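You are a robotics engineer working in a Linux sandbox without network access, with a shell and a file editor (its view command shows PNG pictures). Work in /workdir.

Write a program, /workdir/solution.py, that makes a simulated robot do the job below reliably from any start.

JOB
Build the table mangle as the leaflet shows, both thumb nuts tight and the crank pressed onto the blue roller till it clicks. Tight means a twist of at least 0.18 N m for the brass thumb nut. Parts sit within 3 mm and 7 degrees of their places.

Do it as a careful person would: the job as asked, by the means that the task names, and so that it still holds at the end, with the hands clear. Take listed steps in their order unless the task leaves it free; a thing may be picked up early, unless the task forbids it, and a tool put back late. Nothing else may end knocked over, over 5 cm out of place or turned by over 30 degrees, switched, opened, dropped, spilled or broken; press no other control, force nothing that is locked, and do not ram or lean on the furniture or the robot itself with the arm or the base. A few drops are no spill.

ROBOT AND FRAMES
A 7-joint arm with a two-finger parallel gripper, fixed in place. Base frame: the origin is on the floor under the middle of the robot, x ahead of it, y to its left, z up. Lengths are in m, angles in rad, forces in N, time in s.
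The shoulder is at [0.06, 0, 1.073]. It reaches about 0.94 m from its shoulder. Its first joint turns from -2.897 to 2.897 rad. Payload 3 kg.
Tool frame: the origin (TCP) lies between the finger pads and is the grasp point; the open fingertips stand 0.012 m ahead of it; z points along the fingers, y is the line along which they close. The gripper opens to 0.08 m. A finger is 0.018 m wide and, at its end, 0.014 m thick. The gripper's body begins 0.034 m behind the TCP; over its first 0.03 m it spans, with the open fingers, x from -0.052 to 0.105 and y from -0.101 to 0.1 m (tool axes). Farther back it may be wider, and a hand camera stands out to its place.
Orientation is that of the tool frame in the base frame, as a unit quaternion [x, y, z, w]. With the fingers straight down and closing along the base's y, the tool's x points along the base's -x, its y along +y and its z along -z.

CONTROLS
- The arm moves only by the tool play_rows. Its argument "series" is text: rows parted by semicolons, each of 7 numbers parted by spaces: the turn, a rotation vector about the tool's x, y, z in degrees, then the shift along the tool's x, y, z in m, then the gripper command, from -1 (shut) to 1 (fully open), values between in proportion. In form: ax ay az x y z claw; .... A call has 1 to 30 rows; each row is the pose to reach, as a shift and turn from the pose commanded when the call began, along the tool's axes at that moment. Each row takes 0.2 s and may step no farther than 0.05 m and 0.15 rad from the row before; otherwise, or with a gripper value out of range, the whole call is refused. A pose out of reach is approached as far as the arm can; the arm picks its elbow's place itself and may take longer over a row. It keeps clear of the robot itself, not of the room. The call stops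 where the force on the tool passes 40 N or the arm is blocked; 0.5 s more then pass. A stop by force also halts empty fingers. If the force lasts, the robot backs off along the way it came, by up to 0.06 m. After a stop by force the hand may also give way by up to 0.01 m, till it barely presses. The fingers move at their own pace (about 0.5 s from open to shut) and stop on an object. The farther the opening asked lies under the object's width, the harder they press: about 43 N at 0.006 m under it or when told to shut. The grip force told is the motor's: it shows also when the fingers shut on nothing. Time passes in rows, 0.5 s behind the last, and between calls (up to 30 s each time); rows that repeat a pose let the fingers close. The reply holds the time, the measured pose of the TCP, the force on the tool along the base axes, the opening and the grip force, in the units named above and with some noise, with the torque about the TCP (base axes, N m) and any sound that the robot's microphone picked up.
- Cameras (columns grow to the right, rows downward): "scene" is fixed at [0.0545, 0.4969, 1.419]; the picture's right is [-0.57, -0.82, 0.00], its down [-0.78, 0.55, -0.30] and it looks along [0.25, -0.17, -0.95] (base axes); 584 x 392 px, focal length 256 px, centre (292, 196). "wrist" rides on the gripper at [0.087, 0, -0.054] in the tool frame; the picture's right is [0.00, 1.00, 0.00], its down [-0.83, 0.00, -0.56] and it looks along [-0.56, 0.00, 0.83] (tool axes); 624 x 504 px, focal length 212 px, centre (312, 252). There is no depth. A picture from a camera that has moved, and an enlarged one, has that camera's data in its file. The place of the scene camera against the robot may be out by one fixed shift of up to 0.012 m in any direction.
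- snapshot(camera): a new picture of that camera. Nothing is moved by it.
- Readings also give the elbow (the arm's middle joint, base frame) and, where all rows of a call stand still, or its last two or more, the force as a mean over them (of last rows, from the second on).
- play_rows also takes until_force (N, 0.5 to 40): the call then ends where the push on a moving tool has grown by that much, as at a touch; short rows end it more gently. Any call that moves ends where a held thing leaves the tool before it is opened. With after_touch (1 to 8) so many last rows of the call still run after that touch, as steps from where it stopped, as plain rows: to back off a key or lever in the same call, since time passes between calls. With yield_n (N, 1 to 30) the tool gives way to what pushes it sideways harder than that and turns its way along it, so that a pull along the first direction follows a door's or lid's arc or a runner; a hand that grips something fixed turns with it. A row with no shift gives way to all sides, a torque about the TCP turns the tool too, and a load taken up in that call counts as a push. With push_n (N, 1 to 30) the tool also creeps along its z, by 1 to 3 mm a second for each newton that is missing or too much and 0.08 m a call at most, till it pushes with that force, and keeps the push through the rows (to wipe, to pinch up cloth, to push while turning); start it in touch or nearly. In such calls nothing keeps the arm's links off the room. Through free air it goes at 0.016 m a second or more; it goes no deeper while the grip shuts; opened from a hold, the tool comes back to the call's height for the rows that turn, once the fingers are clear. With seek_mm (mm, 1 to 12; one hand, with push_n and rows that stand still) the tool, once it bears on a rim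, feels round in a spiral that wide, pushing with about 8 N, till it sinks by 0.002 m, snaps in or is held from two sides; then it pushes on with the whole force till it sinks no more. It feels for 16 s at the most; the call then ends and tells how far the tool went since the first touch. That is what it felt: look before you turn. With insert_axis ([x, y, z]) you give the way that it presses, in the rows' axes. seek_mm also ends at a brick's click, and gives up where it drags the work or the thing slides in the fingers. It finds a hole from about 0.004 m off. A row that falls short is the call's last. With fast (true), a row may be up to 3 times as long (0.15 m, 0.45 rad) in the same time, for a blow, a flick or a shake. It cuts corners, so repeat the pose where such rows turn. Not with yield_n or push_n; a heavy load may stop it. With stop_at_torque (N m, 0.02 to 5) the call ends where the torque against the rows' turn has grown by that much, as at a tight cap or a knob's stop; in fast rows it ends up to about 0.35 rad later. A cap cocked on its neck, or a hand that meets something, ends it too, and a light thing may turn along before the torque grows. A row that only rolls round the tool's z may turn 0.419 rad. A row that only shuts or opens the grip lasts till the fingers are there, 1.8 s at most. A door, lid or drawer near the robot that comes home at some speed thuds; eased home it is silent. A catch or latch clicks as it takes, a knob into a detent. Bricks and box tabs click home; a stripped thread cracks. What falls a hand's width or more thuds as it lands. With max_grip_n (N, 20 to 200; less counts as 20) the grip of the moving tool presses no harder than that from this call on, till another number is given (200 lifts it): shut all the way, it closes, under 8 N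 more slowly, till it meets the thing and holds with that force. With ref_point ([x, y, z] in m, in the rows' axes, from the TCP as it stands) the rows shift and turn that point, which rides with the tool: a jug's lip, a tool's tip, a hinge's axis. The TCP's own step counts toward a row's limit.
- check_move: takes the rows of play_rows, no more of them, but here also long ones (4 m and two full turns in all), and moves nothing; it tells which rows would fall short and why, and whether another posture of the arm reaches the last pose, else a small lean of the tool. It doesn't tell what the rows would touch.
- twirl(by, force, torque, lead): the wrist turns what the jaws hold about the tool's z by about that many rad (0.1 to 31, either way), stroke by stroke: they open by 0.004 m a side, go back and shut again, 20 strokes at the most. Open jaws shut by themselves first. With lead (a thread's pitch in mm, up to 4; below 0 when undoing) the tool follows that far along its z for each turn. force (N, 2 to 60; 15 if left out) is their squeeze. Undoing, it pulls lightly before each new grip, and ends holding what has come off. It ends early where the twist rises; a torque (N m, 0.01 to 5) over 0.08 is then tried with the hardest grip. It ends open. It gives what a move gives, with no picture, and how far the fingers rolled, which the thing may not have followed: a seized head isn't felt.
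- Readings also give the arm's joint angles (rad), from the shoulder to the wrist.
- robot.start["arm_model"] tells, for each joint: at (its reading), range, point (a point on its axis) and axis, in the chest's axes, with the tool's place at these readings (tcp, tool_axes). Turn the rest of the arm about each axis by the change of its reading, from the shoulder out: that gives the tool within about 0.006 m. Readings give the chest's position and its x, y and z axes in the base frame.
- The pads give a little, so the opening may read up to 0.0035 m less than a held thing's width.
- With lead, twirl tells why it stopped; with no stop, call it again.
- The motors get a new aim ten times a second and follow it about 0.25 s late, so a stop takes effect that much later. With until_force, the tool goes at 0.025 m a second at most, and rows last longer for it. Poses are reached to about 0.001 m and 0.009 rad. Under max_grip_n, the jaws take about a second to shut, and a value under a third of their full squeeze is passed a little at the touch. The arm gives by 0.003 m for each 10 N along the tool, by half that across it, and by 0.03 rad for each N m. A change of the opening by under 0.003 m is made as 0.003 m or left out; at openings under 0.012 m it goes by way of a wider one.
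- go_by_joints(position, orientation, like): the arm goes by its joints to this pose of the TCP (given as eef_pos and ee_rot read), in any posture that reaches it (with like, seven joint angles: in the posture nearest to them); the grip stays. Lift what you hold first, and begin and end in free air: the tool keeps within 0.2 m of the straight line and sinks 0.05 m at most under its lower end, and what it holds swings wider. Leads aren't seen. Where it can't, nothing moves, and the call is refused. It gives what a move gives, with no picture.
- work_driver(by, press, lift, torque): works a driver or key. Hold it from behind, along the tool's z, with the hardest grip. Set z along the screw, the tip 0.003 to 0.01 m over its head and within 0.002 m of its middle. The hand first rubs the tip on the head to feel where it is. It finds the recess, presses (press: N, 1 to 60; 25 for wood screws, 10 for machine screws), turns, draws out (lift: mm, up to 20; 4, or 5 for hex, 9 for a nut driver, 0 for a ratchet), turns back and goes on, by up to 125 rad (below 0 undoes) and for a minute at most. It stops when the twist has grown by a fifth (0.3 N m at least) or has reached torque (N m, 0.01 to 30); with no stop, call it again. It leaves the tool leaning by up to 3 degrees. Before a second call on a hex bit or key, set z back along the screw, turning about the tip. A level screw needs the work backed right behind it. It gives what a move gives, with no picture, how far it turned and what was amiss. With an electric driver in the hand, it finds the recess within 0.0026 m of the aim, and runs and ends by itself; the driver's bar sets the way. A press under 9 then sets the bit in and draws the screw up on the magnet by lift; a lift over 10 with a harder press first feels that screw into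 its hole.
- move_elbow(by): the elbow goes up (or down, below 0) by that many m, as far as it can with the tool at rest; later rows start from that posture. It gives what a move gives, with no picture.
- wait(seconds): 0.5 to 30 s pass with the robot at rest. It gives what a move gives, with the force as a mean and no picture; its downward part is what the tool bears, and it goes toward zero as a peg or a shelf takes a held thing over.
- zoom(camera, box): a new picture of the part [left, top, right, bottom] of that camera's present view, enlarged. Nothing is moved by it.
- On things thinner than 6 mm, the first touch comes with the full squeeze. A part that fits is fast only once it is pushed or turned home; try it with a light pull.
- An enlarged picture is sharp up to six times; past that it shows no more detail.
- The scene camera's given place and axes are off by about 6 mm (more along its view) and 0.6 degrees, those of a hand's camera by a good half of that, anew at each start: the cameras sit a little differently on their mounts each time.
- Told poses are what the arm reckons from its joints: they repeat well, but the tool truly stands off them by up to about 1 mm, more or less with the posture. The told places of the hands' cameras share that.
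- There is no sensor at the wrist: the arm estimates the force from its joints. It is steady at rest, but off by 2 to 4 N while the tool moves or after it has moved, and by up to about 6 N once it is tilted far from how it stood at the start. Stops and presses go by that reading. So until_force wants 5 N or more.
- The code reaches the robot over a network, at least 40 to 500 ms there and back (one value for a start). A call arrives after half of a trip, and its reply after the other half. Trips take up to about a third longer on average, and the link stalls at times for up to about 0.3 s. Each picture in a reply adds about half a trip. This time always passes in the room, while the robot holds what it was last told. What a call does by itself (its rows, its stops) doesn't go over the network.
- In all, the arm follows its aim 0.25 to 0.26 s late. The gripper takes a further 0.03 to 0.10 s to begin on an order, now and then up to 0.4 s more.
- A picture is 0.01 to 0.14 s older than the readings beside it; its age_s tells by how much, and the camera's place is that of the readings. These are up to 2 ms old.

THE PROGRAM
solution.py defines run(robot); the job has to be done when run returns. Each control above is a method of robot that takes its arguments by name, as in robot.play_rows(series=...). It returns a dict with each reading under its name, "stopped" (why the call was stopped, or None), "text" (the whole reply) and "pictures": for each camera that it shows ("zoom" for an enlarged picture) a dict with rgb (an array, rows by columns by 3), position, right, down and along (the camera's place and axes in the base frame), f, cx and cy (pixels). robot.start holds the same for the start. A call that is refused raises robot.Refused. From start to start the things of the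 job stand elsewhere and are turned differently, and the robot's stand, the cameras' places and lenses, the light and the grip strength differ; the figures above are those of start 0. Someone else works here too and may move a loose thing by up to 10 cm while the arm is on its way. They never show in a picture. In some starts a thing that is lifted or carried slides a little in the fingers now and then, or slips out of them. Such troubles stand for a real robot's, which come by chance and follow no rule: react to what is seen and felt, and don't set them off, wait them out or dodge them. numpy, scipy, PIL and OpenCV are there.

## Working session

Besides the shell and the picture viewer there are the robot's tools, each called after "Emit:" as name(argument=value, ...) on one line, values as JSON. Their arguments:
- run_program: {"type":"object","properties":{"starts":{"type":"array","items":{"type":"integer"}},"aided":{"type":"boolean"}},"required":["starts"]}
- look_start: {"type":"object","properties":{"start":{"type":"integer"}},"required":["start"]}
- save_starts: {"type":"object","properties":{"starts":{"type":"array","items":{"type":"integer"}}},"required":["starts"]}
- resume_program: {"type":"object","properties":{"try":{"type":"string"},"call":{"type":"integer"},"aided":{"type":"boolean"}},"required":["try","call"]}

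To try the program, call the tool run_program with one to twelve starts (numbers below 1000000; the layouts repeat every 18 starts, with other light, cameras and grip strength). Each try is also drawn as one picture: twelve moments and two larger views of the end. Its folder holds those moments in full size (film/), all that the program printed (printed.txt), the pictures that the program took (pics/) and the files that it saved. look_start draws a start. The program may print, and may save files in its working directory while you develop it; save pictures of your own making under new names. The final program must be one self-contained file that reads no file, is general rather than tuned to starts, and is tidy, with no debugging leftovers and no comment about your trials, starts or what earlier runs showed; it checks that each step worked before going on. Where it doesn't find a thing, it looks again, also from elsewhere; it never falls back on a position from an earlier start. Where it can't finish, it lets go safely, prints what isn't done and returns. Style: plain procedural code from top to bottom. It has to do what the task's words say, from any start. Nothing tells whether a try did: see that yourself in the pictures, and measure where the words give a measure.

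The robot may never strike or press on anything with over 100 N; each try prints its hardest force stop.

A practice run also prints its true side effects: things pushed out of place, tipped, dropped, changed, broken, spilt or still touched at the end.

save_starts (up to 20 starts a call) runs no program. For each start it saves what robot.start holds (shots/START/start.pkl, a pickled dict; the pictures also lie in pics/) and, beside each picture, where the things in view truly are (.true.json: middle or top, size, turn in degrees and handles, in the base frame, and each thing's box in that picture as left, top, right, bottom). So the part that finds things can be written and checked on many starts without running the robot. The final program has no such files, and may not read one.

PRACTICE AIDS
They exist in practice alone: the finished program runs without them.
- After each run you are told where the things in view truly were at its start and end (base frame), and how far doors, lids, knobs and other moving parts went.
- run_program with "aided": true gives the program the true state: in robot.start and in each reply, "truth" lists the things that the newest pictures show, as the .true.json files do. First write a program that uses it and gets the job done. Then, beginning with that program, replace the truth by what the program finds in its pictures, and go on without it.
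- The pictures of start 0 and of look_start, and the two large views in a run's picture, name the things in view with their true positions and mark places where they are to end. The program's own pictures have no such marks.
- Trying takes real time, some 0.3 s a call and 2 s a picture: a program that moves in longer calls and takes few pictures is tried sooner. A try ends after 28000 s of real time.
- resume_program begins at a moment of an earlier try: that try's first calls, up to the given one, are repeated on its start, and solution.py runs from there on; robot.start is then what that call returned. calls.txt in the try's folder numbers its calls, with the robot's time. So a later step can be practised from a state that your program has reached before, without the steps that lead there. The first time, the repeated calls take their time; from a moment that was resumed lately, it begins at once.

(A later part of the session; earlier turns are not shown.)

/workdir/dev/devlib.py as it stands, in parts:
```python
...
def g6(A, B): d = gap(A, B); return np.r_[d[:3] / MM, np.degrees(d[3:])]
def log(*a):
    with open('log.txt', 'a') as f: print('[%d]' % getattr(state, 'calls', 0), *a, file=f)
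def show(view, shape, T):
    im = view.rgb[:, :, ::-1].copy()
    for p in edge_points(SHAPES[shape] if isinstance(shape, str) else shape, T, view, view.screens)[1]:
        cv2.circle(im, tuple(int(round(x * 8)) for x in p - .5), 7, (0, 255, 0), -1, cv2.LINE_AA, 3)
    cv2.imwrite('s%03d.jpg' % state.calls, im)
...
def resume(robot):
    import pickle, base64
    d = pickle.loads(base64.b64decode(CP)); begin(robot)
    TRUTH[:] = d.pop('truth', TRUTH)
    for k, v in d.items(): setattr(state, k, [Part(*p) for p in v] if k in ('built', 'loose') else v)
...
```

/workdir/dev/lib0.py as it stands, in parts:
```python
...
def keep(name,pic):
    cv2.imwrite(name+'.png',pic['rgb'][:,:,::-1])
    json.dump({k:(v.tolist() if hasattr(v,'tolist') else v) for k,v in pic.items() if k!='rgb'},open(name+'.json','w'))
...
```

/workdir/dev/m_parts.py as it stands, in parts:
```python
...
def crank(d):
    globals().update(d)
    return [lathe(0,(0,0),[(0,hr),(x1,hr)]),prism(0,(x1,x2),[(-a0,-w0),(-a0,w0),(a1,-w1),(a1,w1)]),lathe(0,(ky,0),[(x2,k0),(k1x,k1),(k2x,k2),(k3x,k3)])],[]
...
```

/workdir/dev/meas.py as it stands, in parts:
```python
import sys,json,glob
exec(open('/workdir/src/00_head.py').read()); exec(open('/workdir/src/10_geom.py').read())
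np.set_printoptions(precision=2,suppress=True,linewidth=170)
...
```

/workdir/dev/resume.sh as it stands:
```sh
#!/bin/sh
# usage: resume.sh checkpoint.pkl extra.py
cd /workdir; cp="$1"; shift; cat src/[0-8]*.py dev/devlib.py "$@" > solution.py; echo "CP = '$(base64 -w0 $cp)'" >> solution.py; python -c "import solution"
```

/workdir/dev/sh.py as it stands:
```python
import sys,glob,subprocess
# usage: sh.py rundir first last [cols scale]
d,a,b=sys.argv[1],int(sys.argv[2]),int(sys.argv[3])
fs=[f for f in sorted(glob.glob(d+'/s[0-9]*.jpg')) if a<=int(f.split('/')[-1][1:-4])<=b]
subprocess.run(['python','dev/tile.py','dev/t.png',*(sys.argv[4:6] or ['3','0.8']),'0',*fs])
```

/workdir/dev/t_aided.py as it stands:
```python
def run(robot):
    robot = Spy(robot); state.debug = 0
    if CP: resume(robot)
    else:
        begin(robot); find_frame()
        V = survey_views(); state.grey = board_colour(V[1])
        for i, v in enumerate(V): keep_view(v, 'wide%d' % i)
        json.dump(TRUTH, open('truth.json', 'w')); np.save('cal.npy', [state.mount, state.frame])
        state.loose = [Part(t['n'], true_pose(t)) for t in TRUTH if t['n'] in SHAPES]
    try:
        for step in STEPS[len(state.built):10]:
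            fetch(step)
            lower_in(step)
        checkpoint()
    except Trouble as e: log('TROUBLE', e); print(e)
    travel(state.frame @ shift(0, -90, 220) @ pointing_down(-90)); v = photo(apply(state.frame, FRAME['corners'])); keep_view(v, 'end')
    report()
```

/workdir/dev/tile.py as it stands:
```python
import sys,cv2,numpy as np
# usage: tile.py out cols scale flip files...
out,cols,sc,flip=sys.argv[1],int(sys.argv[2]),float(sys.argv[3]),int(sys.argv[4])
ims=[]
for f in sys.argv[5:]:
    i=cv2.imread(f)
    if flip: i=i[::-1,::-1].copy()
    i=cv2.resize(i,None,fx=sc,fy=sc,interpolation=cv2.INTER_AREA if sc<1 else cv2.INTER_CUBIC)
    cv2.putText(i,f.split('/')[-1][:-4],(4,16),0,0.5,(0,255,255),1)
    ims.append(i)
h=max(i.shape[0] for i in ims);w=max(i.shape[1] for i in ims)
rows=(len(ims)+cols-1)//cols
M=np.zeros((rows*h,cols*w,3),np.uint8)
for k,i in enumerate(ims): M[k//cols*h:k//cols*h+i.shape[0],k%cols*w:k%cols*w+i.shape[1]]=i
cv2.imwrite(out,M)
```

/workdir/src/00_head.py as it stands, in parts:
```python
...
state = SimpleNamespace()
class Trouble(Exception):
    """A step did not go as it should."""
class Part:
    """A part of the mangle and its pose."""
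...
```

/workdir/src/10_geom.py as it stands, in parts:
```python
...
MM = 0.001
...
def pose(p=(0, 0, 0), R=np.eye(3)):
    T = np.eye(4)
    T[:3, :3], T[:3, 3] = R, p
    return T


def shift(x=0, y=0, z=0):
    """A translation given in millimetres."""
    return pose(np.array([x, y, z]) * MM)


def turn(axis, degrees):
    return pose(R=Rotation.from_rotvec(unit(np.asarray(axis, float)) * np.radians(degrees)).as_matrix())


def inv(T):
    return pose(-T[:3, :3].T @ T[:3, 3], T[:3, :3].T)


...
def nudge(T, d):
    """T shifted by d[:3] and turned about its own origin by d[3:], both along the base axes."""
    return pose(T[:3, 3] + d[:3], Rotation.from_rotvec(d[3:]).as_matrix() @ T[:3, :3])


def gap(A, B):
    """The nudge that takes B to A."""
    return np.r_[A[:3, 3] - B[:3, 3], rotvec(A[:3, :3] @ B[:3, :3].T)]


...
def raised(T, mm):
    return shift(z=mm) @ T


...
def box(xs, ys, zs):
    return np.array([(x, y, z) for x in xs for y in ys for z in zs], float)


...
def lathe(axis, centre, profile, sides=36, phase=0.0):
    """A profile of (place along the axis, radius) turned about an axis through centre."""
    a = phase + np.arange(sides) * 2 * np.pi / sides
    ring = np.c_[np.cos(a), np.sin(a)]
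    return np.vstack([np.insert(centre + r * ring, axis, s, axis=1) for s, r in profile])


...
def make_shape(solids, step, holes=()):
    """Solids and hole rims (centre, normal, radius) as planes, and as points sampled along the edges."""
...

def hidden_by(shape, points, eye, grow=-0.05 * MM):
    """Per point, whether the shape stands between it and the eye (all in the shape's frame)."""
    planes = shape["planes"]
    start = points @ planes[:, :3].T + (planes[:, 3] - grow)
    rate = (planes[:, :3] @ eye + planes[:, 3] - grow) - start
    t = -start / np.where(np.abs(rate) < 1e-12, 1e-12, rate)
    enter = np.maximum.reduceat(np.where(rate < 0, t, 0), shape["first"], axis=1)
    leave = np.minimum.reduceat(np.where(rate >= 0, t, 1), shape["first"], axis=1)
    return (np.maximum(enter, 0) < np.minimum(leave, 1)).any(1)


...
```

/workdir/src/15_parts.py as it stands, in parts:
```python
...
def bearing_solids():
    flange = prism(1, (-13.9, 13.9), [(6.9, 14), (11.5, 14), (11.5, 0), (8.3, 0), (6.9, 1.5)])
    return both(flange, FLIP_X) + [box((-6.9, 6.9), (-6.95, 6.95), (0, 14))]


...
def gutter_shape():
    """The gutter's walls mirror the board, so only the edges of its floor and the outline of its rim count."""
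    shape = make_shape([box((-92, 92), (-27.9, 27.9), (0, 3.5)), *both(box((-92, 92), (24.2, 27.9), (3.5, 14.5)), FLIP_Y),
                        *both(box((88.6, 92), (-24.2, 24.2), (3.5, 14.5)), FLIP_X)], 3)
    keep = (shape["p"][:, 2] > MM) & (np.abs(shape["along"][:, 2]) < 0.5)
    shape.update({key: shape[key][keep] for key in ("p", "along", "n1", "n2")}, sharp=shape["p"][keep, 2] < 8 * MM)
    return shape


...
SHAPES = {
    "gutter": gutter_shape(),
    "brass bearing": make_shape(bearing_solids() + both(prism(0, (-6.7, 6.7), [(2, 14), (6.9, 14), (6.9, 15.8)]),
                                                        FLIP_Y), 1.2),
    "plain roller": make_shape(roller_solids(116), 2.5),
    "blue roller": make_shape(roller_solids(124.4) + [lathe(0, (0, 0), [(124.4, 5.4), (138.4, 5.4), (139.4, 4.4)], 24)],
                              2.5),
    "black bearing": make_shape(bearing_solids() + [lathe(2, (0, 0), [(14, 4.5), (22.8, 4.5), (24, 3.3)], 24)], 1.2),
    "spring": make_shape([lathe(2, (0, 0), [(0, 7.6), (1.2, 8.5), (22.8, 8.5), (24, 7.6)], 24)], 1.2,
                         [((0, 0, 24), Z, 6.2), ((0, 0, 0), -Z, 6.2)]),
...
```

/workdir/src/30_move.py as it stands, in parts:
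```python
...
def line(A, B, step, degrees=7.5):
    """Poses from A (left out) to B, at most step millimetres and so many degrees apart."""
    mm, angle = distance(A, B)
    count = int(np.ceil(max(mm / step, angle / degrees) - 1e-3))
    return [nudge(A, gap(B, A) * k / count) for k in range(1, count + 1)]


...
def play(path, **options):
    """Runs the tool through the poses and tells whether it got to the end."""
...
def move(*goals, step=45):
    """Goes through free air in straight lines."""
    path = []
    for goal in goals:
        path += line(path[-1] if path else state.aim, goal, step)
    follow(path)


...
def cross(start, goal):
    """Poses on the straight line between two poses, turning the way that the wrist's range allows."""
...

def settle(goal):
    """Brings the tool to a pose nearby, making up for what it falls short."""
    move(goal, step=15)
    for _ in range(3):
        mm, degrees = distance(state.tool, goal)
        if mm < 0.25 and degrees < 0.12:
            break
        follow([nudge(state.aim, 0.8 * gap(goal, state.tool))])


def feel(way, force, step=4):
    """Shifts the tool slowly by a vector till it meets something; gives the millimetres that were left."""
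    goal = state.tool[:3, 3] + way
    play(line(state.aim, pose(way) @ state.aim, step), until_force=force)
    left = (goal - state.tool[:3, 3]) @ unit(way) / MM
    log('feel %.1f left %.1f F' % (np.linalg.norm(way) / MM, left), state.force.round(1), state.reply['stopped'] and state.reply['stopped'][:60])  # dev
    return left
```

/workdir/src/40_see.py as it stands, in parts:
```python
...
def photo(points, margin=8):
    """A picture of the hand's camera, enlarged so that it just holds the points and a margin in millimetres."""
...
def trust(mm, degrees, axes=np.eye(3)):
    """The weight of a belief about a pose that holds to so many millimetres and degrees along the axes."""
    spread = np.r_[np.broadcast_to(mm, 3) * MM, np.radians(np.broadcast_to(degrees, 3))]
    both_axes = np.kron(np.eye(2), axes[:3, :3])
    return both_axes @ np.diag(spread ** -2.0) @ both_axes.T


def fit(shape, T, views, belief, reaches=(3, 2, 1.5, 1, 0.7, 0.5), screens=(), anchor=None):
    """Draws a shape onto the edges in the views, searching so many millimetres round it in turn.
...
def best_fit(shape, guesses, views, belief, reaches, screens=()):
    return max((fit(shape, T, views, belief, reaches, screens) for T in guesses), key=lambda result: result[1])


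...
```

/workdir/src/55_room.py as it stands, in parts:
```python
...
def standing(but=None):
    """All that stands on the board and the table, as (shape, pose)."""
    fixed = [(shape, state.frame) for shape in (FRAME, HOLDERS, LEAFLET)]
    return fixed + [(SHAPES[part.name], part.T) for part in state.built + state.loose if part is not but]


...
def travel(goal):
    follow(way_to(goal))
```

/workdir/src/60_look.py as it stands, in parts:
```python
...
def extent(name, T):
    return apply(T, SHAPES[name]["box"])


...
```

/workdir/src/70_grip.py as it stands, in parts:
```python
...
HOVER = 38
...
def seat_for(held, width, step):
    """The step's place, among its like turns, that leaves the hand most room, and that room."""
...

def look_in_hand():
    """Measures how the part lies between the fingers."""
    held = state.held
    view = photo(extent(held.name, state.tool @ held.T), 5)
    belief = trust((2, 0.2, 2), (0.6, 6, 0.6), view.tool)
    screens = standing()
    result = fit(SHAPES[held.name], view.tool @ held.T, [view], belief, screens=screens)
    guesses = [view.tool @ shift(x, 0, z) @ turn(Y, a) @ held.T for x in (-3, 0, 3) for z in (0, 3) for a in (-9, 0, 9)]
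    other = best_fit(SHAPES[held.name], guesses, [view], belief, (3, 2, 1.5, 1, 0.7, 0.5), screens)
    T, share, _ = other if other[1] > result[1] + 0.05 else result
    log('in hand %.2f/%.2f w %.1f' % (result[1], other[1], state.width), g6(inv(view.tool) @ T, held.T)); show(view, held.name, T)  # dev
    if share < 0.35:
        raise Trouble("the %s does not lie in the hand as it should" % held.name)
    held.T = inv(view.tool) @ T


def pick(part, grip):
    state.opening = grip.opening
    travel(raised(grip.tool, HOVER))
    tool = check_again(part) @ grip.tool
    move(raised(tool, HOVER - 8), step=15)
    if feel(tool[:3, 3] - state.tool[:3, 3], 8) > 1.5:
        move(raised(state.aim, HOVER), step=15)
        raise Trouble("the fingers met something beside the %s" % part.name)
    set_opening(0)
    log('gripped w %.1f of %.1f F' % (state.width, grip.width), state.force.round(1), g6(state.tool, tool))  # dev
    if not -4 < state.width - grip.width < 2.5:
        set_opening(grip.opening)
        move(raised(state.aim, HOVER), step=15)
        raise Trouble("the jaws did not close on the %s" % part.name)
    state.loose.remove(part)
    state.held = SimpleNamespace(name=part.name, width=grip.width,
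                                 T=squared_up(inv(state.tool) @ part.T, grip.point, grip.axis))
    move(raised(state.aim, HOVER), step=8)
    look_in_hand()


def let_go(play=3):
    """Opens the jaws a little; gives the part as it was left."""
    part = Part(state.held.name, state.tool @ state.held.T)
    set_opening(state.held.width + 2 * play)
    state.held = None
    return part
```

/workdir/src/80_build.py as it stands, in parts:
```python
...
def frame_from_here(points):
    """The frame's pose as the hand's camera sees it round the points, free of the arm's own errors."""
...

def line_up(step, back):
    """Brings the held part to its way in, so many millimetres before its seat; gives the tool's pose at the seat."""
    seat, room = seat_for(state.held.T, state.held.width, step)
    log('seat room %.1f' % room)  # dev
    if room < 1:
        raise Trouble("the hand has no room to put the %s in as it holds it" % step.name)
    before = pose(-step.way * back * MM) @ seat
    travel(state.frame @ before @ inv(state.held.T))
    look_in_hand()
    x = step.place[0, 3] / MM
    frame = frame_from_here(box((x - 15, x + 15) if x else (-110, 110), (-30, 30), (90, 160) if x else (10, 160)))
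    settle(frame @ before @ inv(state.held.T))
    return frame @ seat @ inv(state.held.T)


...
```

View /workdir/dev/t.png

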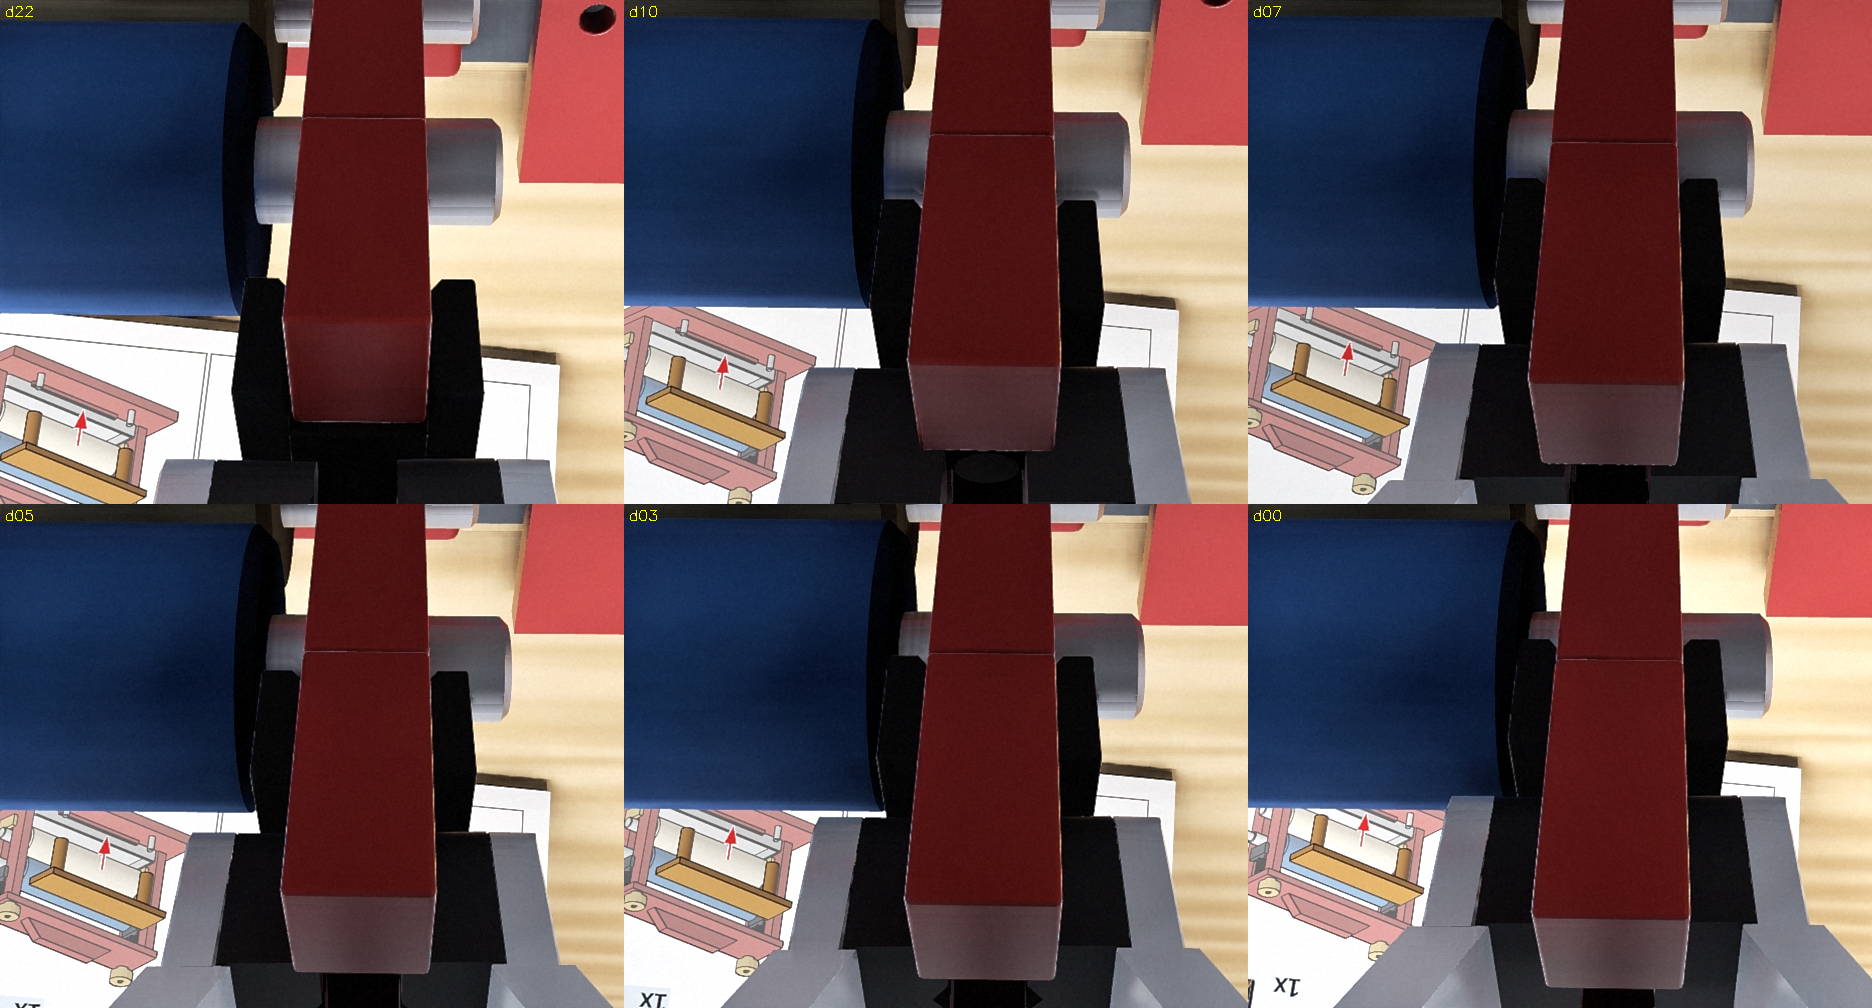

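```bash
cd /workdir
python - <<'E'
p='src/30_move.py'; s=open(p).read()
a=s.index('def settle(goal):')
s=s[:a]+'''def feel(goal, way, force, stride=12):
    """Goes slowly along a way to a pose till the tool meets something, making up for the arm's own errors
    after each stride. Gives the millimetres that were left."""
    total = (goal - state.aim)[:3, 3] @ way / MM
    stops = [total, *np.linspace(total - min(5, total), 0, 1 + int(np.ceil((total - 5) / stride)))]
    if stride > total:
        stops = [total, 0]
    bias, limit = np.zeros(6), np.repeat([2 * MM, np.radians(0.7)], 3)
    for first, last in zip(stops, stops[1:]):
        start, end = (pose(-way * back * MM) @ goal for back in (first, last))
        if not play(line(nudge(start, bias), nudge(end, bias), 4), until_force=force):
            state.aim = pose(way * ((state.tool - start)[:3, 3] @ way)) @ nudge(start, bias)
            break
        miss = gap(end, state.tool)
        log('   at %.0f' % last, g6(inv(state.frame) @ state.tool, inv(state.frame) @ end), state.force.round(1))  # dev
        miss[:3] -= way * (miss[:3] @ way)
        bias = np.clip(bias + 0.7 * miss, -limit, limit)
    left = (goal - state.tool)[:3, 3] @ way / MM
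    log('feel %.1f left %.1f F' % (total, left), state.force.round(1), state.reply['stopped'] and state.reply['stopped'][:40], g6(inv(state.frame) @ state.tool, inv(state.frame) @ goal))  # dev
    return left
'''
open(p,'w').write(s)
p='src/70_grip.py'; s=open(p).read()
s=s.replace('''    move(raised(tool, HOVER - 8), step=15)
    if feel(tool[:3, 3] - state.tool[:3, 3], 8) > 1.5:''','''    move(raised(tool, HOVER - 8), step=15)
    if feel(tool, -Z, 8, HOVER) > 1.5:''')
open(p,'w').write(s)
p='src/80_build.py'; s=open(p).read()
a=s.index('def line_up(step, back):')
s=s[:a]+'''def line_up(step):
    """Brings the held part to its way in and measures it against the frame; gives the tool's pose at the seat."""
    seat, room = seat_for(state.held.T, state.held.width, step)
    log('seat room %.1f' % room)  # dev
    if room < 1:
        raise Trouble("the hand has no room to put the %s in as it holds it" % step.name)
    travel(state.frame @ pose(-step.way * (step.depth + 5) * MM) @ seat @ inv(state.held.T))
    look_in_hand()
    x = step.place[0, 3] / MM
    frame = frame_from_here(box((x - 15, x + 15) if x else (-110, 110), (-30, 30), (90, 160) if x else (10, 160)))
    return frame @ seat @ inv(state.held.T)


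def work_in(seated, step, force, enough):
    """Feels the held part along its way to the seat, trying a little to each side where it catches.
    Tells whether it came within so many millimetres."""
    way = state.frame[:3, :3] @ step.way
    u, v = (state.frame[:3, :3] @ axis for axis in (Y, np.cross(step.way, Y)))
    beyond = 0 if step.early else 1.5
    for a, b in (0, 0), (1, 0), (-1, 0), (0, 1), (0, -1):
        goal = pose((a * u + b * v + beyond * way) * MM) @ seated
        left = feel(goal, way, force, max(12, step.depth / 5)) - beyond
        if left < enough:
            return True
        move(pose(-way * 9 * MM) @ state.aim, step=10)
    move(pose(-way * (step.depth - left) * MM) @ state.aim, step=10)
    return False


def lower_in(step):
    """Lets the held part down into its place and leaves it there."""
    if not work_in(line_up(step), step, 14, 2):
        raise Trouble("the %s did not go in" % step.name)
    part = let_go()
    move(raised(state.aim, step.depth), step=15)
    state.built.append(Part(step.name, raised(part.T, -step.early)))
'''
open(p,'w').write(s)
E
dev/resume.sh runs/014_start7/cp127.pkl dev/t_aided.py
```

```text
(no output)
```

Emit:
resume_program(try="014_start7", call=127, aided=true)

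```text
start 7: the program ran to its end; ended at 359 s after 81 calls; force stops 0; side effects: wr spring0 is still touched; picture: runs/018_start7/film.png
truly, at the start (base frame, m): table mangle frame middle [0.663, -0.001, 0.808], turned -91.0 degrees; mangle gutter middle [0.49, 0.002, 0.737], turned -91.0 degrees; plain roller middle [0.68, -0.316, 0.748], turned -179.0 degrees; drive roller middle [0.605, -0.326, 0.748], turned 177.0 degrees; brass bearing middle [0.489, 0.314, 0.736], turned -149.0 degrees; black bearing middle [0.573, 0.304, 0.741], turned -174.0 degrees; coil spring middle [0.613, 0.17, 0.741], turned -91.0 degrees; brass bearing middle [0.416, -0.032, 0.736], turned 89.0 degrees; black bearing middle [0.527, 0.134, 0.741], turned 66.0 degrees; coil spring middle [0.446, 0.379, 0.741], turned -155.0 degrees; mangle top bar middle [0.731, 0.244, 0.742], turned -91.0 degrees; feed shelf middle [0.496, 0.232, 0.757], turned 179.0 degrees; brass thumb nut middle [0.614, 0.367, 0.737], turned 87.0 degrees; brass thumb nut middle [0.415, 0.105, 0.737], turned -57.0 degrees; black roller crank middle [0.477, -0.264, 0.739], turned -3.0 degrees; grey work board middle [0.559, -0.029, 0.732], turned -91.0 degrees
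truly, at the end (base frame, m): table mangle frame middle [0.663, -0.001, 0.808], turned -91.0 degrees; mangle gutter middle [0.673, -0.002, 0.749], turned -91.0 degrees; plain roller middle [0.672, -0.001, 0.78], turned -1.0 degrees; drive roller middle [0.672, -0.01, 0.818], turned 179.0 degrees; brass bearing middle [0.674, 0.099, 0.766], turned -91.0 degrees; black bearing middle [0.674, 0.099, 0.837], turned 89.0 degrees; coil spring middle [0.581, 0.0, 0.945], turned -10.0 degrees; brass bearing middle [0.67, -0.101, 0.766], turned 88.0 degrees; black bearing middle [0.67, -0.1, 0.837], turned 89.0 degrees; coil spring middle [0.446, 0.379, 0.741], turned -155.0 degrees; mangle top bar middle [0.731, 0.244, 0.742], turned -91.0 degrees; feed shelf middle [0.496, 0.232, 0.757], turned 179.0 degrees; brass thumb nut middle [0.614, 0.367, 0.737], turned 87.0 degrees; brass thumb nut middle [0.415, 0.105, 0.737], turned -57.0 degrees; black roller crank middle [0.477, -0.264, 0.739], turned -3.0 degrees; grey work board middle [0.56, -0.029, 0.732], turned -91.0 degrees
the spring did not go in
```

```bash
cd /workdir; d=$(ls -d runs/0*|tail -1); cat $d/log.txt | cut -c1-170
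```

```text
[127] CHECKPOINT
[127] ===== black bearing
[131] seen 0.97 1.00 [   0.21   -0.06    0.49   -0.03   -0.03 -179.52]
[131] grip (0, 0, 27.5) tilt 10 23
[134] hover fit 0.97 [ 0.55 -1.2  -0.14 -0.28  0.04 -0.08]
[136]    at 0 [ 0.58  0.23 -0.35  0.12  0.04  0.02] [-0.1 -1.3  0. ]
[136] feel 30.0 left -0.4 F [-0.1 -1.3  0. ] None [ 0.58  0.23 -0.35  0.12  0.04  0.02]
[137] gripped w 7.8 of 9.0 F [ 0.  -1.4 -0.1] [ 0.12 -0.38 -0.35  0.03 -0.12  0.02]
[139] in hand 0.93/0.93 w 7.8 [-0.11  0.23  0.17 -0.63  0.54 -0.41]
[139] seat room 1.5
[141] in hand 0.90/0.91 w 7.8 [ 0.34  0.04  0.01  0.    0.78 -0.24]
[142] frame here 0.89 [ 0.18  0.02 -0.07 -0.   -0.03  0.01]
[143]    at 45 [ 0.36  0.33 -0.54 -0.21 -0.1   0.03] [-1.  -0.6  1.1]
[144]    at 33 [-0.54  0.02  0.28  0.35  0.01  0.05] [-1.  -0.2  1.5]
[145]    at 22 [ 0.46 -0.07  0.21 -0.1   0.01  0.04] [-0.5 -0.7  2.2]
[146]    at 11 [-0.13 -0.18 -0.06 -0.21 -0.1   0.03] [-0.6 -0.2  1.7]
[147]    at 0 [-0.33 -0.38  1.17  0.13  0.01  0.04] [-4.7 -1.6  4.7]
[147] feel 49.5 left 1.2 F [-4.7 -1.6  4.7] None [-0.33 -0.38  1.17  0.13  0.01  0.04]
[149] CHECKPOINT
[149] ===== black bearing
[153] seen 0.94 1.00 [ 0.46  0.37  0.6  -0.01  0.05 -0.23]
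[153] grip (0, 0, 27.5) tilt 10 23
[155] hover fit 0.97 [ 0.07 -0.05 -0.08  0.15  0.13  0.13]
[157]    at 0 [ 0.75  0.5   0.07  0.13 -0.3  -0.22] [-0.4 -0.6  1.1]
[157] feel 30.0 left 0.1 F [-0.4 -0.6  1.1] None [ 0.75  0.5   0.07  0.13 -0.3  -0.22]
[158] gripped w 7.8 of 9.0 F [-0.3 -0.6  1. ] [ 0.39 -0.76  0.17 -0.31 -0.12 -0.22]
[160] in hand 0.85/0.90 w 7.8 [ 0.13  0.14  0.39 -0.38  0.72  0.3 ]
[160] seat room 1.7
[162] in hand 0.90/0.92 w 7.8 [ 0.98  0.22  0.33 -0.44  3.16 -0.66]
[163] frame here 0.91 [ 0.12 -0.11  0.55 -0.   -0.13 -0.01]
[164]    at 44 [-0.08 -0.08  0.49 -0.   -0.34  0.13] [ 0.1 -1.5  0.2]
[165]    at 33 [ 0.51  0.43  0.23 -0.01  0.24  0.22] [ 0.2 -0.9  1.3]
[166]    at 22 [ 0.31  0.43  0.36 -0.11  0.21 -0.47] [-1.  -0.8 -0.1]
[167]    at 11 [-0.58 -0.29  0.49 -0.   -0.34  0.13] [-1.5 -1.9  0.3]
[168]    at 0 [ 0.63 -0.57  0.53 -0.23  0.24  0.22] [-3.1 -0.3  3.3]
[168] feel 48.7 left 0.5 F [-3.1 -0.3  3.3] None [ 0.63 -0.57  0.53 -0.23  0.24  0.22]
[170] CHECKPOINT
[170] ===== spring
[174] seen 0.80 0.81 [ 0.23  0.16 -0.43  0.02 -0.01 97.76]
[174] grip (0, 0, 18) tilt 10 31.6
[176] hover fit 0.87 [ 0.1  -1.09 -1.33 -0.3  -0.02 -0.44]
[178]    at 0 [ 0.05  0.77 -0.24  0.21  0.23  0.09] [-0.4 -1.8  0.8]
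[178] feel 30.0 left -0.2 F [-0.4 -1.8  0.8] None [ 0.05  0.77 -0.24  0.21  0.23  0.09]
[179] gripped w 17.4 of 17.6 F [-0.3 -2.1  1. ] [ 0.86 -0.06 -0.04  0.23 -0.22  0.09]
[181] in hand 0.83/0.91 w 17.4 [ -4.53  -0.08   1.67   0.23 -18.23   0.22]
[181] seat room 5.7
[185] in hand 0.92/0.92 w 17.4 [ 0.71  0.03 -0.63  0.26 -0.16  0.25]
[186] frame here 0.72 [ 0.38  0.49 -0.13 -0.    0.06 -0.06]
[187]    at 32 [ 0.57 -0.31  0.02  0.03 -0.2   0.13] [-0.6 -1.6  2.2]
[188]    at 21 [-0.05  0.68  0.23  0.03 -0.2   0.13] [-1.3 -1.3  1.7]
[189]    at 11 [ 0.06  0.18  0.14  0.03  0.13 -0.26] [-1.2 -1.6  1.1]
[190] feel 36.5 left 8.6 F [-1.4 -1.3  1.6] stopped in row 3: the force on the tool  [-0.45  0.37  8.65 -0.08  0.24 -0.23]
[192]    at 13 [-0.25 -0.43 -0.2  -0.08  0.24 -0.23] [-1.6 -1.6  1.8]
[193]    at 6 [ 0.55 -0.51  1.92  0.03 -0.37  0.33] [-5.6 -3.   7.8]
[194] feel 17.6 left 8.3 F [-4.5 -2.7  3.4] stopped in row 2: the force on the tool  [ 0.65 -0.51  8.35  0.14  0.14 -0.26]
[196]    at 12 [ 0.77  0.29 -0.7   0.25  0.14 -0.25] [-0.8 -1.5  1. ]
[197]    at 6 [ 0.17  0.48  1.77 -0.19 -0.01  0.3 ] [-2.6 -2.2  6.4]
[198]    at 0 [-0.52 -0.33  7.35  0.26 -0.   -0.17] [-4.1 -2.5 17.5]
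[198] feel 17.3 left 7.3 F [-4.1 -2.5 17.5] None [-0.52 -0.33  7.35  0.26 -0.   -0.17]
[200] feel 9.0 left 7.0 F [-3.  -1.2  3. ] stopped in row 3: the force on the tool  [-0.14 -0.31  7.05  0.03  0.08 -0.03]
[202]    at 11 [-0.04  0.16 -0.4   0.03  0.08 -0.03] [-0.5 -1.7  1.3]
[203] feel 16.0 left 8.3 F [-2.  -1.6  3.5] stopped in row 3: the force on the tool  [ 0.16  0.06  8.35  0.03  0.08 -0.03]
[205] TROUBLE the spring did not go in
[208] gutter [ 1.1  0.6 19.6] 0 0
[208] plain roller [ 0.2 -0.4 50.6] 90 90
[208] blue roller [ 9.2 -0.3 88.6] 90 -90
[208] brass bearing [-99.9  -0.1  36.6] 0 0
[208] black bearing [-99.9  -0.1 107.6] 0 180
[208] spring [  0.7 -91.4 215.7] 10 81
[208] brass bearing [100.2  -0.7  36.6] 0 179
[208] black bearing [ 99.2  -0.7 107.6] 4 180
[208] spring [-376.  -232.8   11.7] 0 -64
[208] top bar [-245.8   54.5   12.6] 0 0
[208] feed shelf [-229.8 -180.3   27.7] 0 -90
[208] thumb nut [-366.8  -64.6    7.7] 0 178
[208] thumb nut [-101.5 -259.2    7.7] 0 34
[208] crank [ 266.4 -191.     9.6] 89 88
```

```bash
cd /workdir; python dev/sh.py runs/018_start7 155 200 4 0.7
```

```text
(no output)
```

View /workdir/dev/t.png

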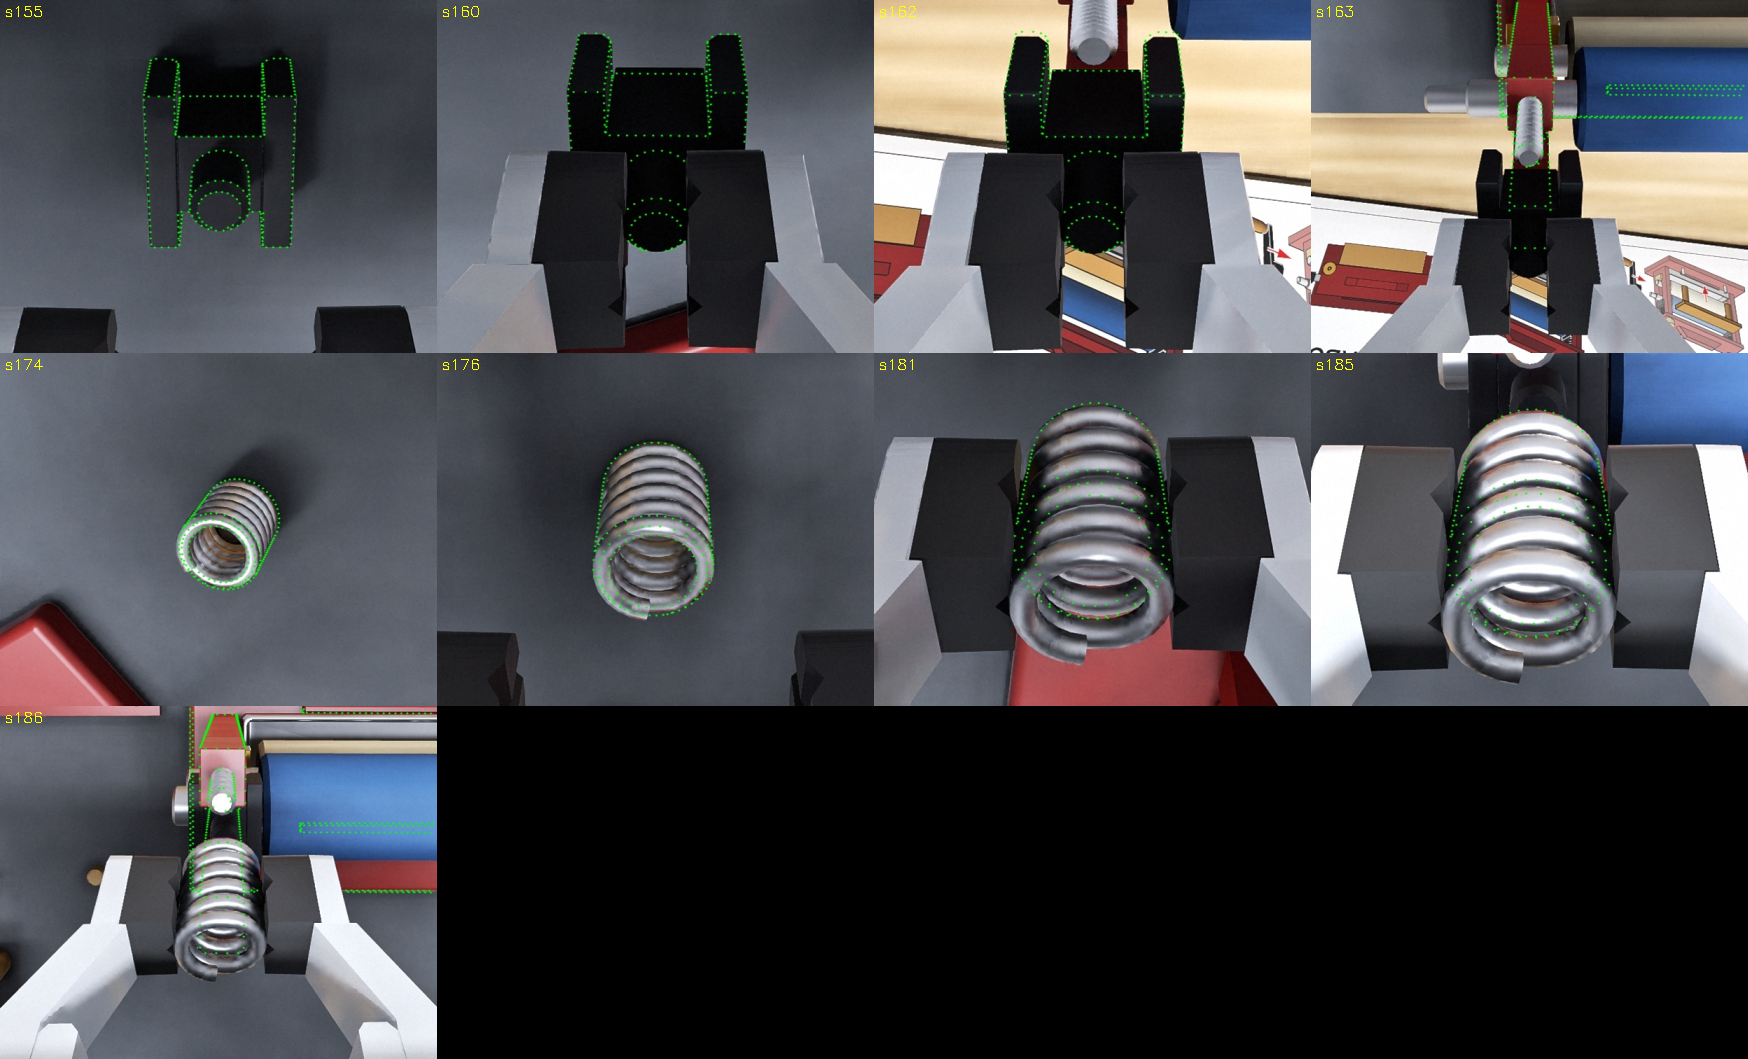

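```bash
cd /workdir; python - <<'E'
p='src/10_geom.py'; s=open(p).read()
s=s.replace('''def hidden_by(''','''def trimmed(shape, keep):
    """The shape with only those edge points for which keep(x, y, z, direction) holds."""
    kept = keep(*shape["p"].T / MM, np.abs(shape["along"]).argmax(1))
    return {**shape, **{key: shape[key][kept] for key in ("p", "along", "n1", "n2", "sharp")}}


def hidden_by(''')
open(p,'w').write(s)
p='src/15_parts.py'; s=open(p).read()
s=s.replace('''    keep = (shape["p"][:, 2] > MM) & (np.abs(shape["along"][:, 2]) < 0.5)
    shape.update({key: shape[key][keep] for key in ("p", "along", "n1", "n2")}, sharp=shape["p"][keep, 2] < 8 * MM)
    return shape
''','''    shape["sharp"] = shape["p"][:, 2] < 8 * MM
    return trimmed(shape, lambda x, y, z, axis: (z > 1) & (axis < 2))
''')
s=s.replace('''    "black bearing": make_shape(bearing_solids() + [lathe(2, (0, 0), [(14, 4.5), (22.8, 4.5), (24, 3.3)], 24)], 1.2),
''','''    "black bearing": trimmed(make_shape(bearing_solids() + [lathe(2, (0, 0), [(14, 4.5), (22.8, 4.5), (24, 3.3)], 24)],
                                        1.2), lambda x, y, z, axis: (z > 0.1) | (np.abs(x) > 6.9)),
''')
open(p,'w').write(s)
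p='src/30_move.py'; s=open(p).read()
s=s.replace('''    bias, limit = np.zeros(6), np.repeat([2 * MM, np.radians(0.7)], 3)
''','''    bias = np.zeros(3)
''').replace("line(nudge(start, bias), nudge(end, bias), 4)","line(pose(bias) @ start, pose(bias) @ end, 4)").replace("pose(way * ((state.tool - start)[:3, 3] @ way)) @ nudge(start, bias)","pose(bias + way * ((state.tool - start)[:3, 3] @ way)) @ start").replace("miss = gap(end, state.tool)\n","miss = (end - state.tool)[:3, 3]\n").replace('''        miss[:3] -= way * (miss[:3] @ way)
        bias = np.clip(bias + 0.7 * miss, -limit, limit)
''','''        bias = np.clip(bias + 0.6 * (miss - way * (miss @ way)), -2 * MM, 2 * MM)
''')
open(p,'w').write(s)
p='src/70_grip.py'; s=open(p).read()
a=s.index('def look_in_hand():'); b=s.index('def pick(')
s=s[:a]+'''def look_in_hand(doubt):
    """Measures how the part lies between the fingers. It is taken to lie as believed, within the doubt,
    unless the picture clearly shows that it has slid or swung."""
    held = state.held
    if state.width < held.width - 4:
        raise Trouble("the %s has slipped out of the fingers" % held.name)
    view = photo(extent(held.name, state.tool @ held.T), 6)
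    shape, screens = SHAPES[held.name], standing()
    kept = fit(shape, view.tool @ held.T, [view], doubt, (2, 1.5, 1, 0.7, 0.5), screens)
    guesses = [view.tool @ shift(x, 0, z) @ turn(Y, a) @ held.T for x in (-3, 0, 3) for z in (0, 3) for a in (-8, 0, 8)]
    slid = best_fit(shape, guesses, [view], trust((2, 0.2, 2), (0.6, 2, 0.6), view.tool), (3, 2, 1.5, 1, 0.7, 0.5), screens)
    T, share, _ = slid if slid[1] > kept[1] + 0.14 else kept
    log('in hand %.2f/%.2f w %.1f' % (kept[1], slid[1], state.width), g6(inv(view.tool) @ kept[0], held.T), g6(inv(view.tool) @ slid[0], held.T)); show(view, held.name, T)  # dev
    if share < 0.35:
        raise Trouble("the %s does not lie in the hand as it should" % held.name)
    held.T = inv(view.tool) @ T


'''+s[b:]
s=s.replace('''    move(raised(state.aim, HOVER), step=8)
    look_in_hand()
''','''    look_in_hand(trust((1, 1, 0.2), (0.2, 0.2, 1)))
    move(raised(state.aim, HOVER), step=8)
''')
open(p,'w').write(s)
p='src/80_build.py'; s=open(p).read()
s=s.replace("    look_in_hand()\n","    look_in_hand(trust(0.05, 0.1))\n")
s=s.replace('''def work_in(''','''def work_in(''')
open(p,'w').write(s)
E
dev/resume.sh runs/018_start7/cp170.pkl dev/t_aided.py
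```

```text
(no output)
```

Emit:
resume_program(try="018_start7", call=170, aided=true)

```text
start 7: the program ran to its end; ended at 451 s after 74 calls; force stops 0; side effects: none; picture: runs/019_start7/film.png
truly, at the start (base frame, m): table mangle frame middle [0.663, -0.001, 0.808], turned -91.0 degrees; mangle gutter middle [0.49, 0.002, 0.737], turned -91.0 degrees; plain roller middle [0.68, -0.316, 0.748], turned -179.0 degrees; drive roller middle [0.605, -0.326, 0.748], turned 177.0 degrees; brass bearing middle [0.489, 0.314, 0.736], turned -149.0 degrees; black bearing middle [0.573, 0.304, 0.741], turned -174.0 degrees; coil spring middle [0.613, 0.17, 0.741], turned -91.0 degrees; brass bearing middle [0.416, -0.032, 0.736], turned 89.0 degrees; black bearing middle [0.527, 0.134, 0.741], turned 66.0 degrees; coil spring middle [0.446, 0.379, 0.741], turned -155.0 degrees; mangle top bar middle [0.731, 0.244, 0.742], turned -91.0 degrees; feed shelf middle [0.496, 0.232, 0.757], turned 179.0 degrees; brass thumb nut middle [0.614, 0.367, 0.737], turned 87.0 degrees; brass thumb nut middle [0.415, 0.105, 0.737], turned -57.0 degrees; black roller crank middle [0.477, -0.264, 0.739], turned -3.0 degrees; grey work board middle [0.559, -0.029, 0.732], turned -91.0 degrees
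truly, at the end (base frame, m): table mangle frame middle [0.663, -0.001, 0.808], turned -91.0 degrees; mangle gutter middle [0.673, -0.002, 0.749], turned -91.0 degrees; plain roller middle [0.672, -0.001, 0.78], turned -1.0 degrees; drive roller middle [0.672, -0.009, 0.818], turned -1.0 degrees; brass bearing middle [0.674, 0.099, 0.766], turned -91.0 degrees; black bearing middle [0.674, 0.099, 0.837], turned 89.0 degrees; coil spring middle [0.675, 0.098, 0.851], turned 176.0 degrees; brass bearing middle [0.67, -0.101, 0.766], turned 88.0 degrees; black bearing middle [0.67, -0.1, 0.837], turned 89.0 degrees; coil spring middle [0.668, -0.1, 0.851], turned -128.0 degrees; mangle top bar middle [0.672, -0.002, 0.876], turned 89.0 degrees; feed shelf middle [0.496, 0.232, 0.757], turned 179.0 degrees; brass thumb nut middle [0.614, 0.367, 0.737], turned 87.0 degrees; black roller crank middle [0.477, -0.264, 0.739], turned -3.0 degrees; grey work board middle [0.56, -0.029, 0.732], turned -91.0 degrees; mangle leaflet middle [0.913, -0.07, 0.853], turned -100.0 degrees
```

```bash
cd /workdir; d=$(ls -d runs/0*|tail -1); cat $d/log.txt | cut -c1-170
```

```text
[170] CHECKPOINT
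[170] ===== spring
[174] seen 0.81 0.82 [ 0.12  0.1  -0.4   0.03  0.01 93.12]
[174] grip (0, 0, 18) tilt 10 31.6
[176] hover fit 0.88 [-0.02 -0.96 -0.56 -0.96  0.17 -1.05]
[178]    at 0 [ 0.54  0.14 -0.04  0.3   0.05  0.22] [-0.9 -2.3  0.6]
[178] feel 30.0 left -0.0 F [-0.9 -2.3  0.6] None [ 0.54  0.14 -0.04  0.3   0.05  0.22]
[179] gripped w 17.7 of 17.6 F [-1.  -2.2  0.9] [ 0.04 -0.44 -0.24  0.04 -0.3   0.22]
[180] in hand 0.89/0.89 w 17.7 [ 0.59  0.02 -0.42 -0.07  0.26 -0.63] [ 0.98  0.04 -0.67 -0.29  0.57 -0.26]
[181] seat room 4.7
[185] in hand 0.84/0.91 w 17.7 [-0.06 -0.02 -0.1   0.03  0.08  0.  ] [-2.39 -0.08  2.38  0.43  1.95 -0.02]
[186] frame here 0.86 [ 0.21  0.5   0.65 -0.02  0.11 -0.03]
[187]    at 30 [ 0.3   0.   -0.29  0.2  -0.22 -0.24] [-0.7 -1.1  0.7]
[188]    at 20 [ 0.5   0.1   0.39  0.2  -0.1  -0.23] [-0.3 -1.7 -0.1]
[189]    at 10 [-0.19 -0.21  0.47  0.2  -0.22 -0.24] [-0.5 -0.7  1.7]
[190] feel 34.9 left 10.0 F [-0.6 -1.3  4.4] stopped in row 3: the force on the tool  [-0.41  1.09  9.95  0.2  -0.22 -0.24]
[192]    at 14 [-0.51 -0.01 -1.    0.2  -0.22 -0.24] [-0.9 -2.   0.6]
[193]    at 7 [ 0.18  0.6   2.88  0.32 -0.21 -0.35] [-1.5 -2.2  6.8]
[194] feel 19.0 left 10.1 F [ 0.1 -1.8  1.5] stopped in row 2: the force on the tool  [-0.13  0.99 10.05  0.55 -0.22 -0.24]
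[196]    at 14 [-0.58 -0.12 -0.8  -0.02  0.09  0.25] [-1.1 -1.8  1.2]
[197]    at 7 [ 0.52 -0.1  -1.27 -0.02  0.09  0.13] [-1.5 -1.8  1.2]
[198]    at 0 [ 0.5   1.1  -0.05  0.09  0.1   0.13] [-0.8 -2.3  4.6]
[198] feel 19.1 left -0.0 F [-0.8 -2.3  4.6] None [ 0.5   1.1  -0.05  0.09  0.1   0.13]
[200] CHECKPOINT
[200] ===== spring
[204] seen 0.78 0.98 [  0.79   0.32   0.28   0.14   0.08 173.13]
[204] grip (0, 0, 18) tilt 10 31.6
[207] hover fit 0.93 [ 1.2  -1.   -1.77 -0.4  -0.72  0.24]
[209]    at 0 [ 0.05  0.51 -1.71 -0.12  0.02  0.19] [-0.3  0.   0.8]
[209] feel 30.0 left -1.7 F [-0.3  0.   0.8] None [ 0.05  0.51 -1.71 -0.12  0.02  0.19]
[210] gripped w 17.4 of 17.6 F [-0.3 -0.1  0.9] [ 0.51 -0.06 -1.71  0.02  0.12  0.19]
[211] in hand 0.85/0.85 w 17.4 [-0.21 -0.    0.07  0.18 -0.23 -0.77] [ -1.46  -0.07  -0.07  -0.06 -10.96  -0.17]
[212] seat room 4.2
[214] in hand 0.89/0.92 w 17.4 [ 0.01 -0.01  0.01  0.04 -0.03  0.  ] [ 0.47 -0.12 -0.86  0.25 -1.49 -0.1 ]
[215] frame here 0.90 [ 0.08  0.    0.94 -0.02 -0.12 -0.  ]
[216]    at 30 [ 0.07  0.53 -0.84  0.11 -0.01 -0.19] [ 0.1 -1.2  0.9]
[217]    at 20 [ 0.28 -0.06 -0.79 -0.    0.1  -0.2 ] [-0.4 -0.9  1. ]
[218]    at 10 [ 0.27  0.33 -1.04  0.11  0.1  -0.2 ] [-0.6 -0.2  1.5]
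[219]    at 0 [-0.33  0.22 -0.59  0.11  0.1  -0.2 ] [-0.6 -0.8  2.1]
[219] feel 34.6 left -0.6 F [-0.6 -0.8  2.1] None [-0.33  0.22 -0.59  0.11  0.1  -0.2 ]
[221] CHECKPOINT
[221] ===== top bar
[225] seen 0.94 0.97 [   0.33   -0.22    0.43   -0.02   -0.1  -179.52]
[225] grip (31, 0, 21) tilt 16 27.4
[227] hover fit 0.90 [-0.26  0.29  0.21  0.05 -0.22  0.06]
[229] feel 30.0 left 0.6 F [-1.4  0.   2.2] stopped in row 8: the force on the tool  [-0.14  0.85  0.62 -0.14  0.02 -0.1 ]
[230] gripped w 13.9 of 13.4 F [-1.1  0.1  1.6] [ 0.45  0.13  0.72  0.1   0.22 -0.11]
[231] in hand 0.91/0.90 w 13.9 [-0.31  0.04  0.02  0.11 -0.04  0.04] [-0.42  0.05  0.19  0.44 -0.03  0.1 ]
[232] seat room 12.0
[235] in hand 0.92/0.93 w 13.9 [-0.01 -0.01  0.01 -0.02 -0.02 -0.  ] [-0.21 -0.    0.34  0.28 -0.06  0.07]
[236] frame here 0.00 [ 0. -0. -0.  0.  0.  0.]
[237]    at 31 [-0.19  0.47 -0.06  0.16 -0.04 -0.15] [-0.4 -1.6 -2.6]
[238]    at 21 [-0.19 -0.03 -0.16  0.23 -0.11 -0.25] [ 0.7 -0.5 -2.4]
[239]    at 10 [-0.39  0.27 -0.76  0.06 -0.11 -0.22] [ 0.7 -1.4 -1.8]
[240]    at 0 [ 0.52 -0.62  2.54 -0.09  0.03 -0.12] [-0.3  0.6  3.8]
[240] feel 36.5 left 2.5 F [-0.3  0.6  3.8] None [ 0.52 -0.62  2.54 -0.09  0.03 -0.12]
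[242] CHECKPOINT
[244] gutter [ 1.1  0.6 19.6] 0 0
[244] plain roller [ 0.2 -0.4 50.6] 90 90
[244] blue roller [ 8.2 -0.3 88.6] 90 90
[244] brass bearing [-99.9  -0.1  36.6] 0 0
[244] black bearing [-99.9  -0.1 107.6] 2 180
[244] spring [-98.9   0.9 121.6] 2 -93
[244] brass bearing [100.2  -0.7  36.6] 0 179
[244] black bearing [ 99.2  -0.7 107.6] 5 180
[244] spring [ 99.2  -2.7 121.6] 5 -37
[244] top bar [  1.2  -0.4 146.6] 0 180
[244] feed shelf [-229.8 -180.3   27.7] 0 -90
[244] thumb nut [-366.8  -64.6    7.7] 0 178
[244] thumb nut [-101.5 -259.2    7.7] 0 34
[244] crank [ 266.4 -191.     9.6] 89 88
```

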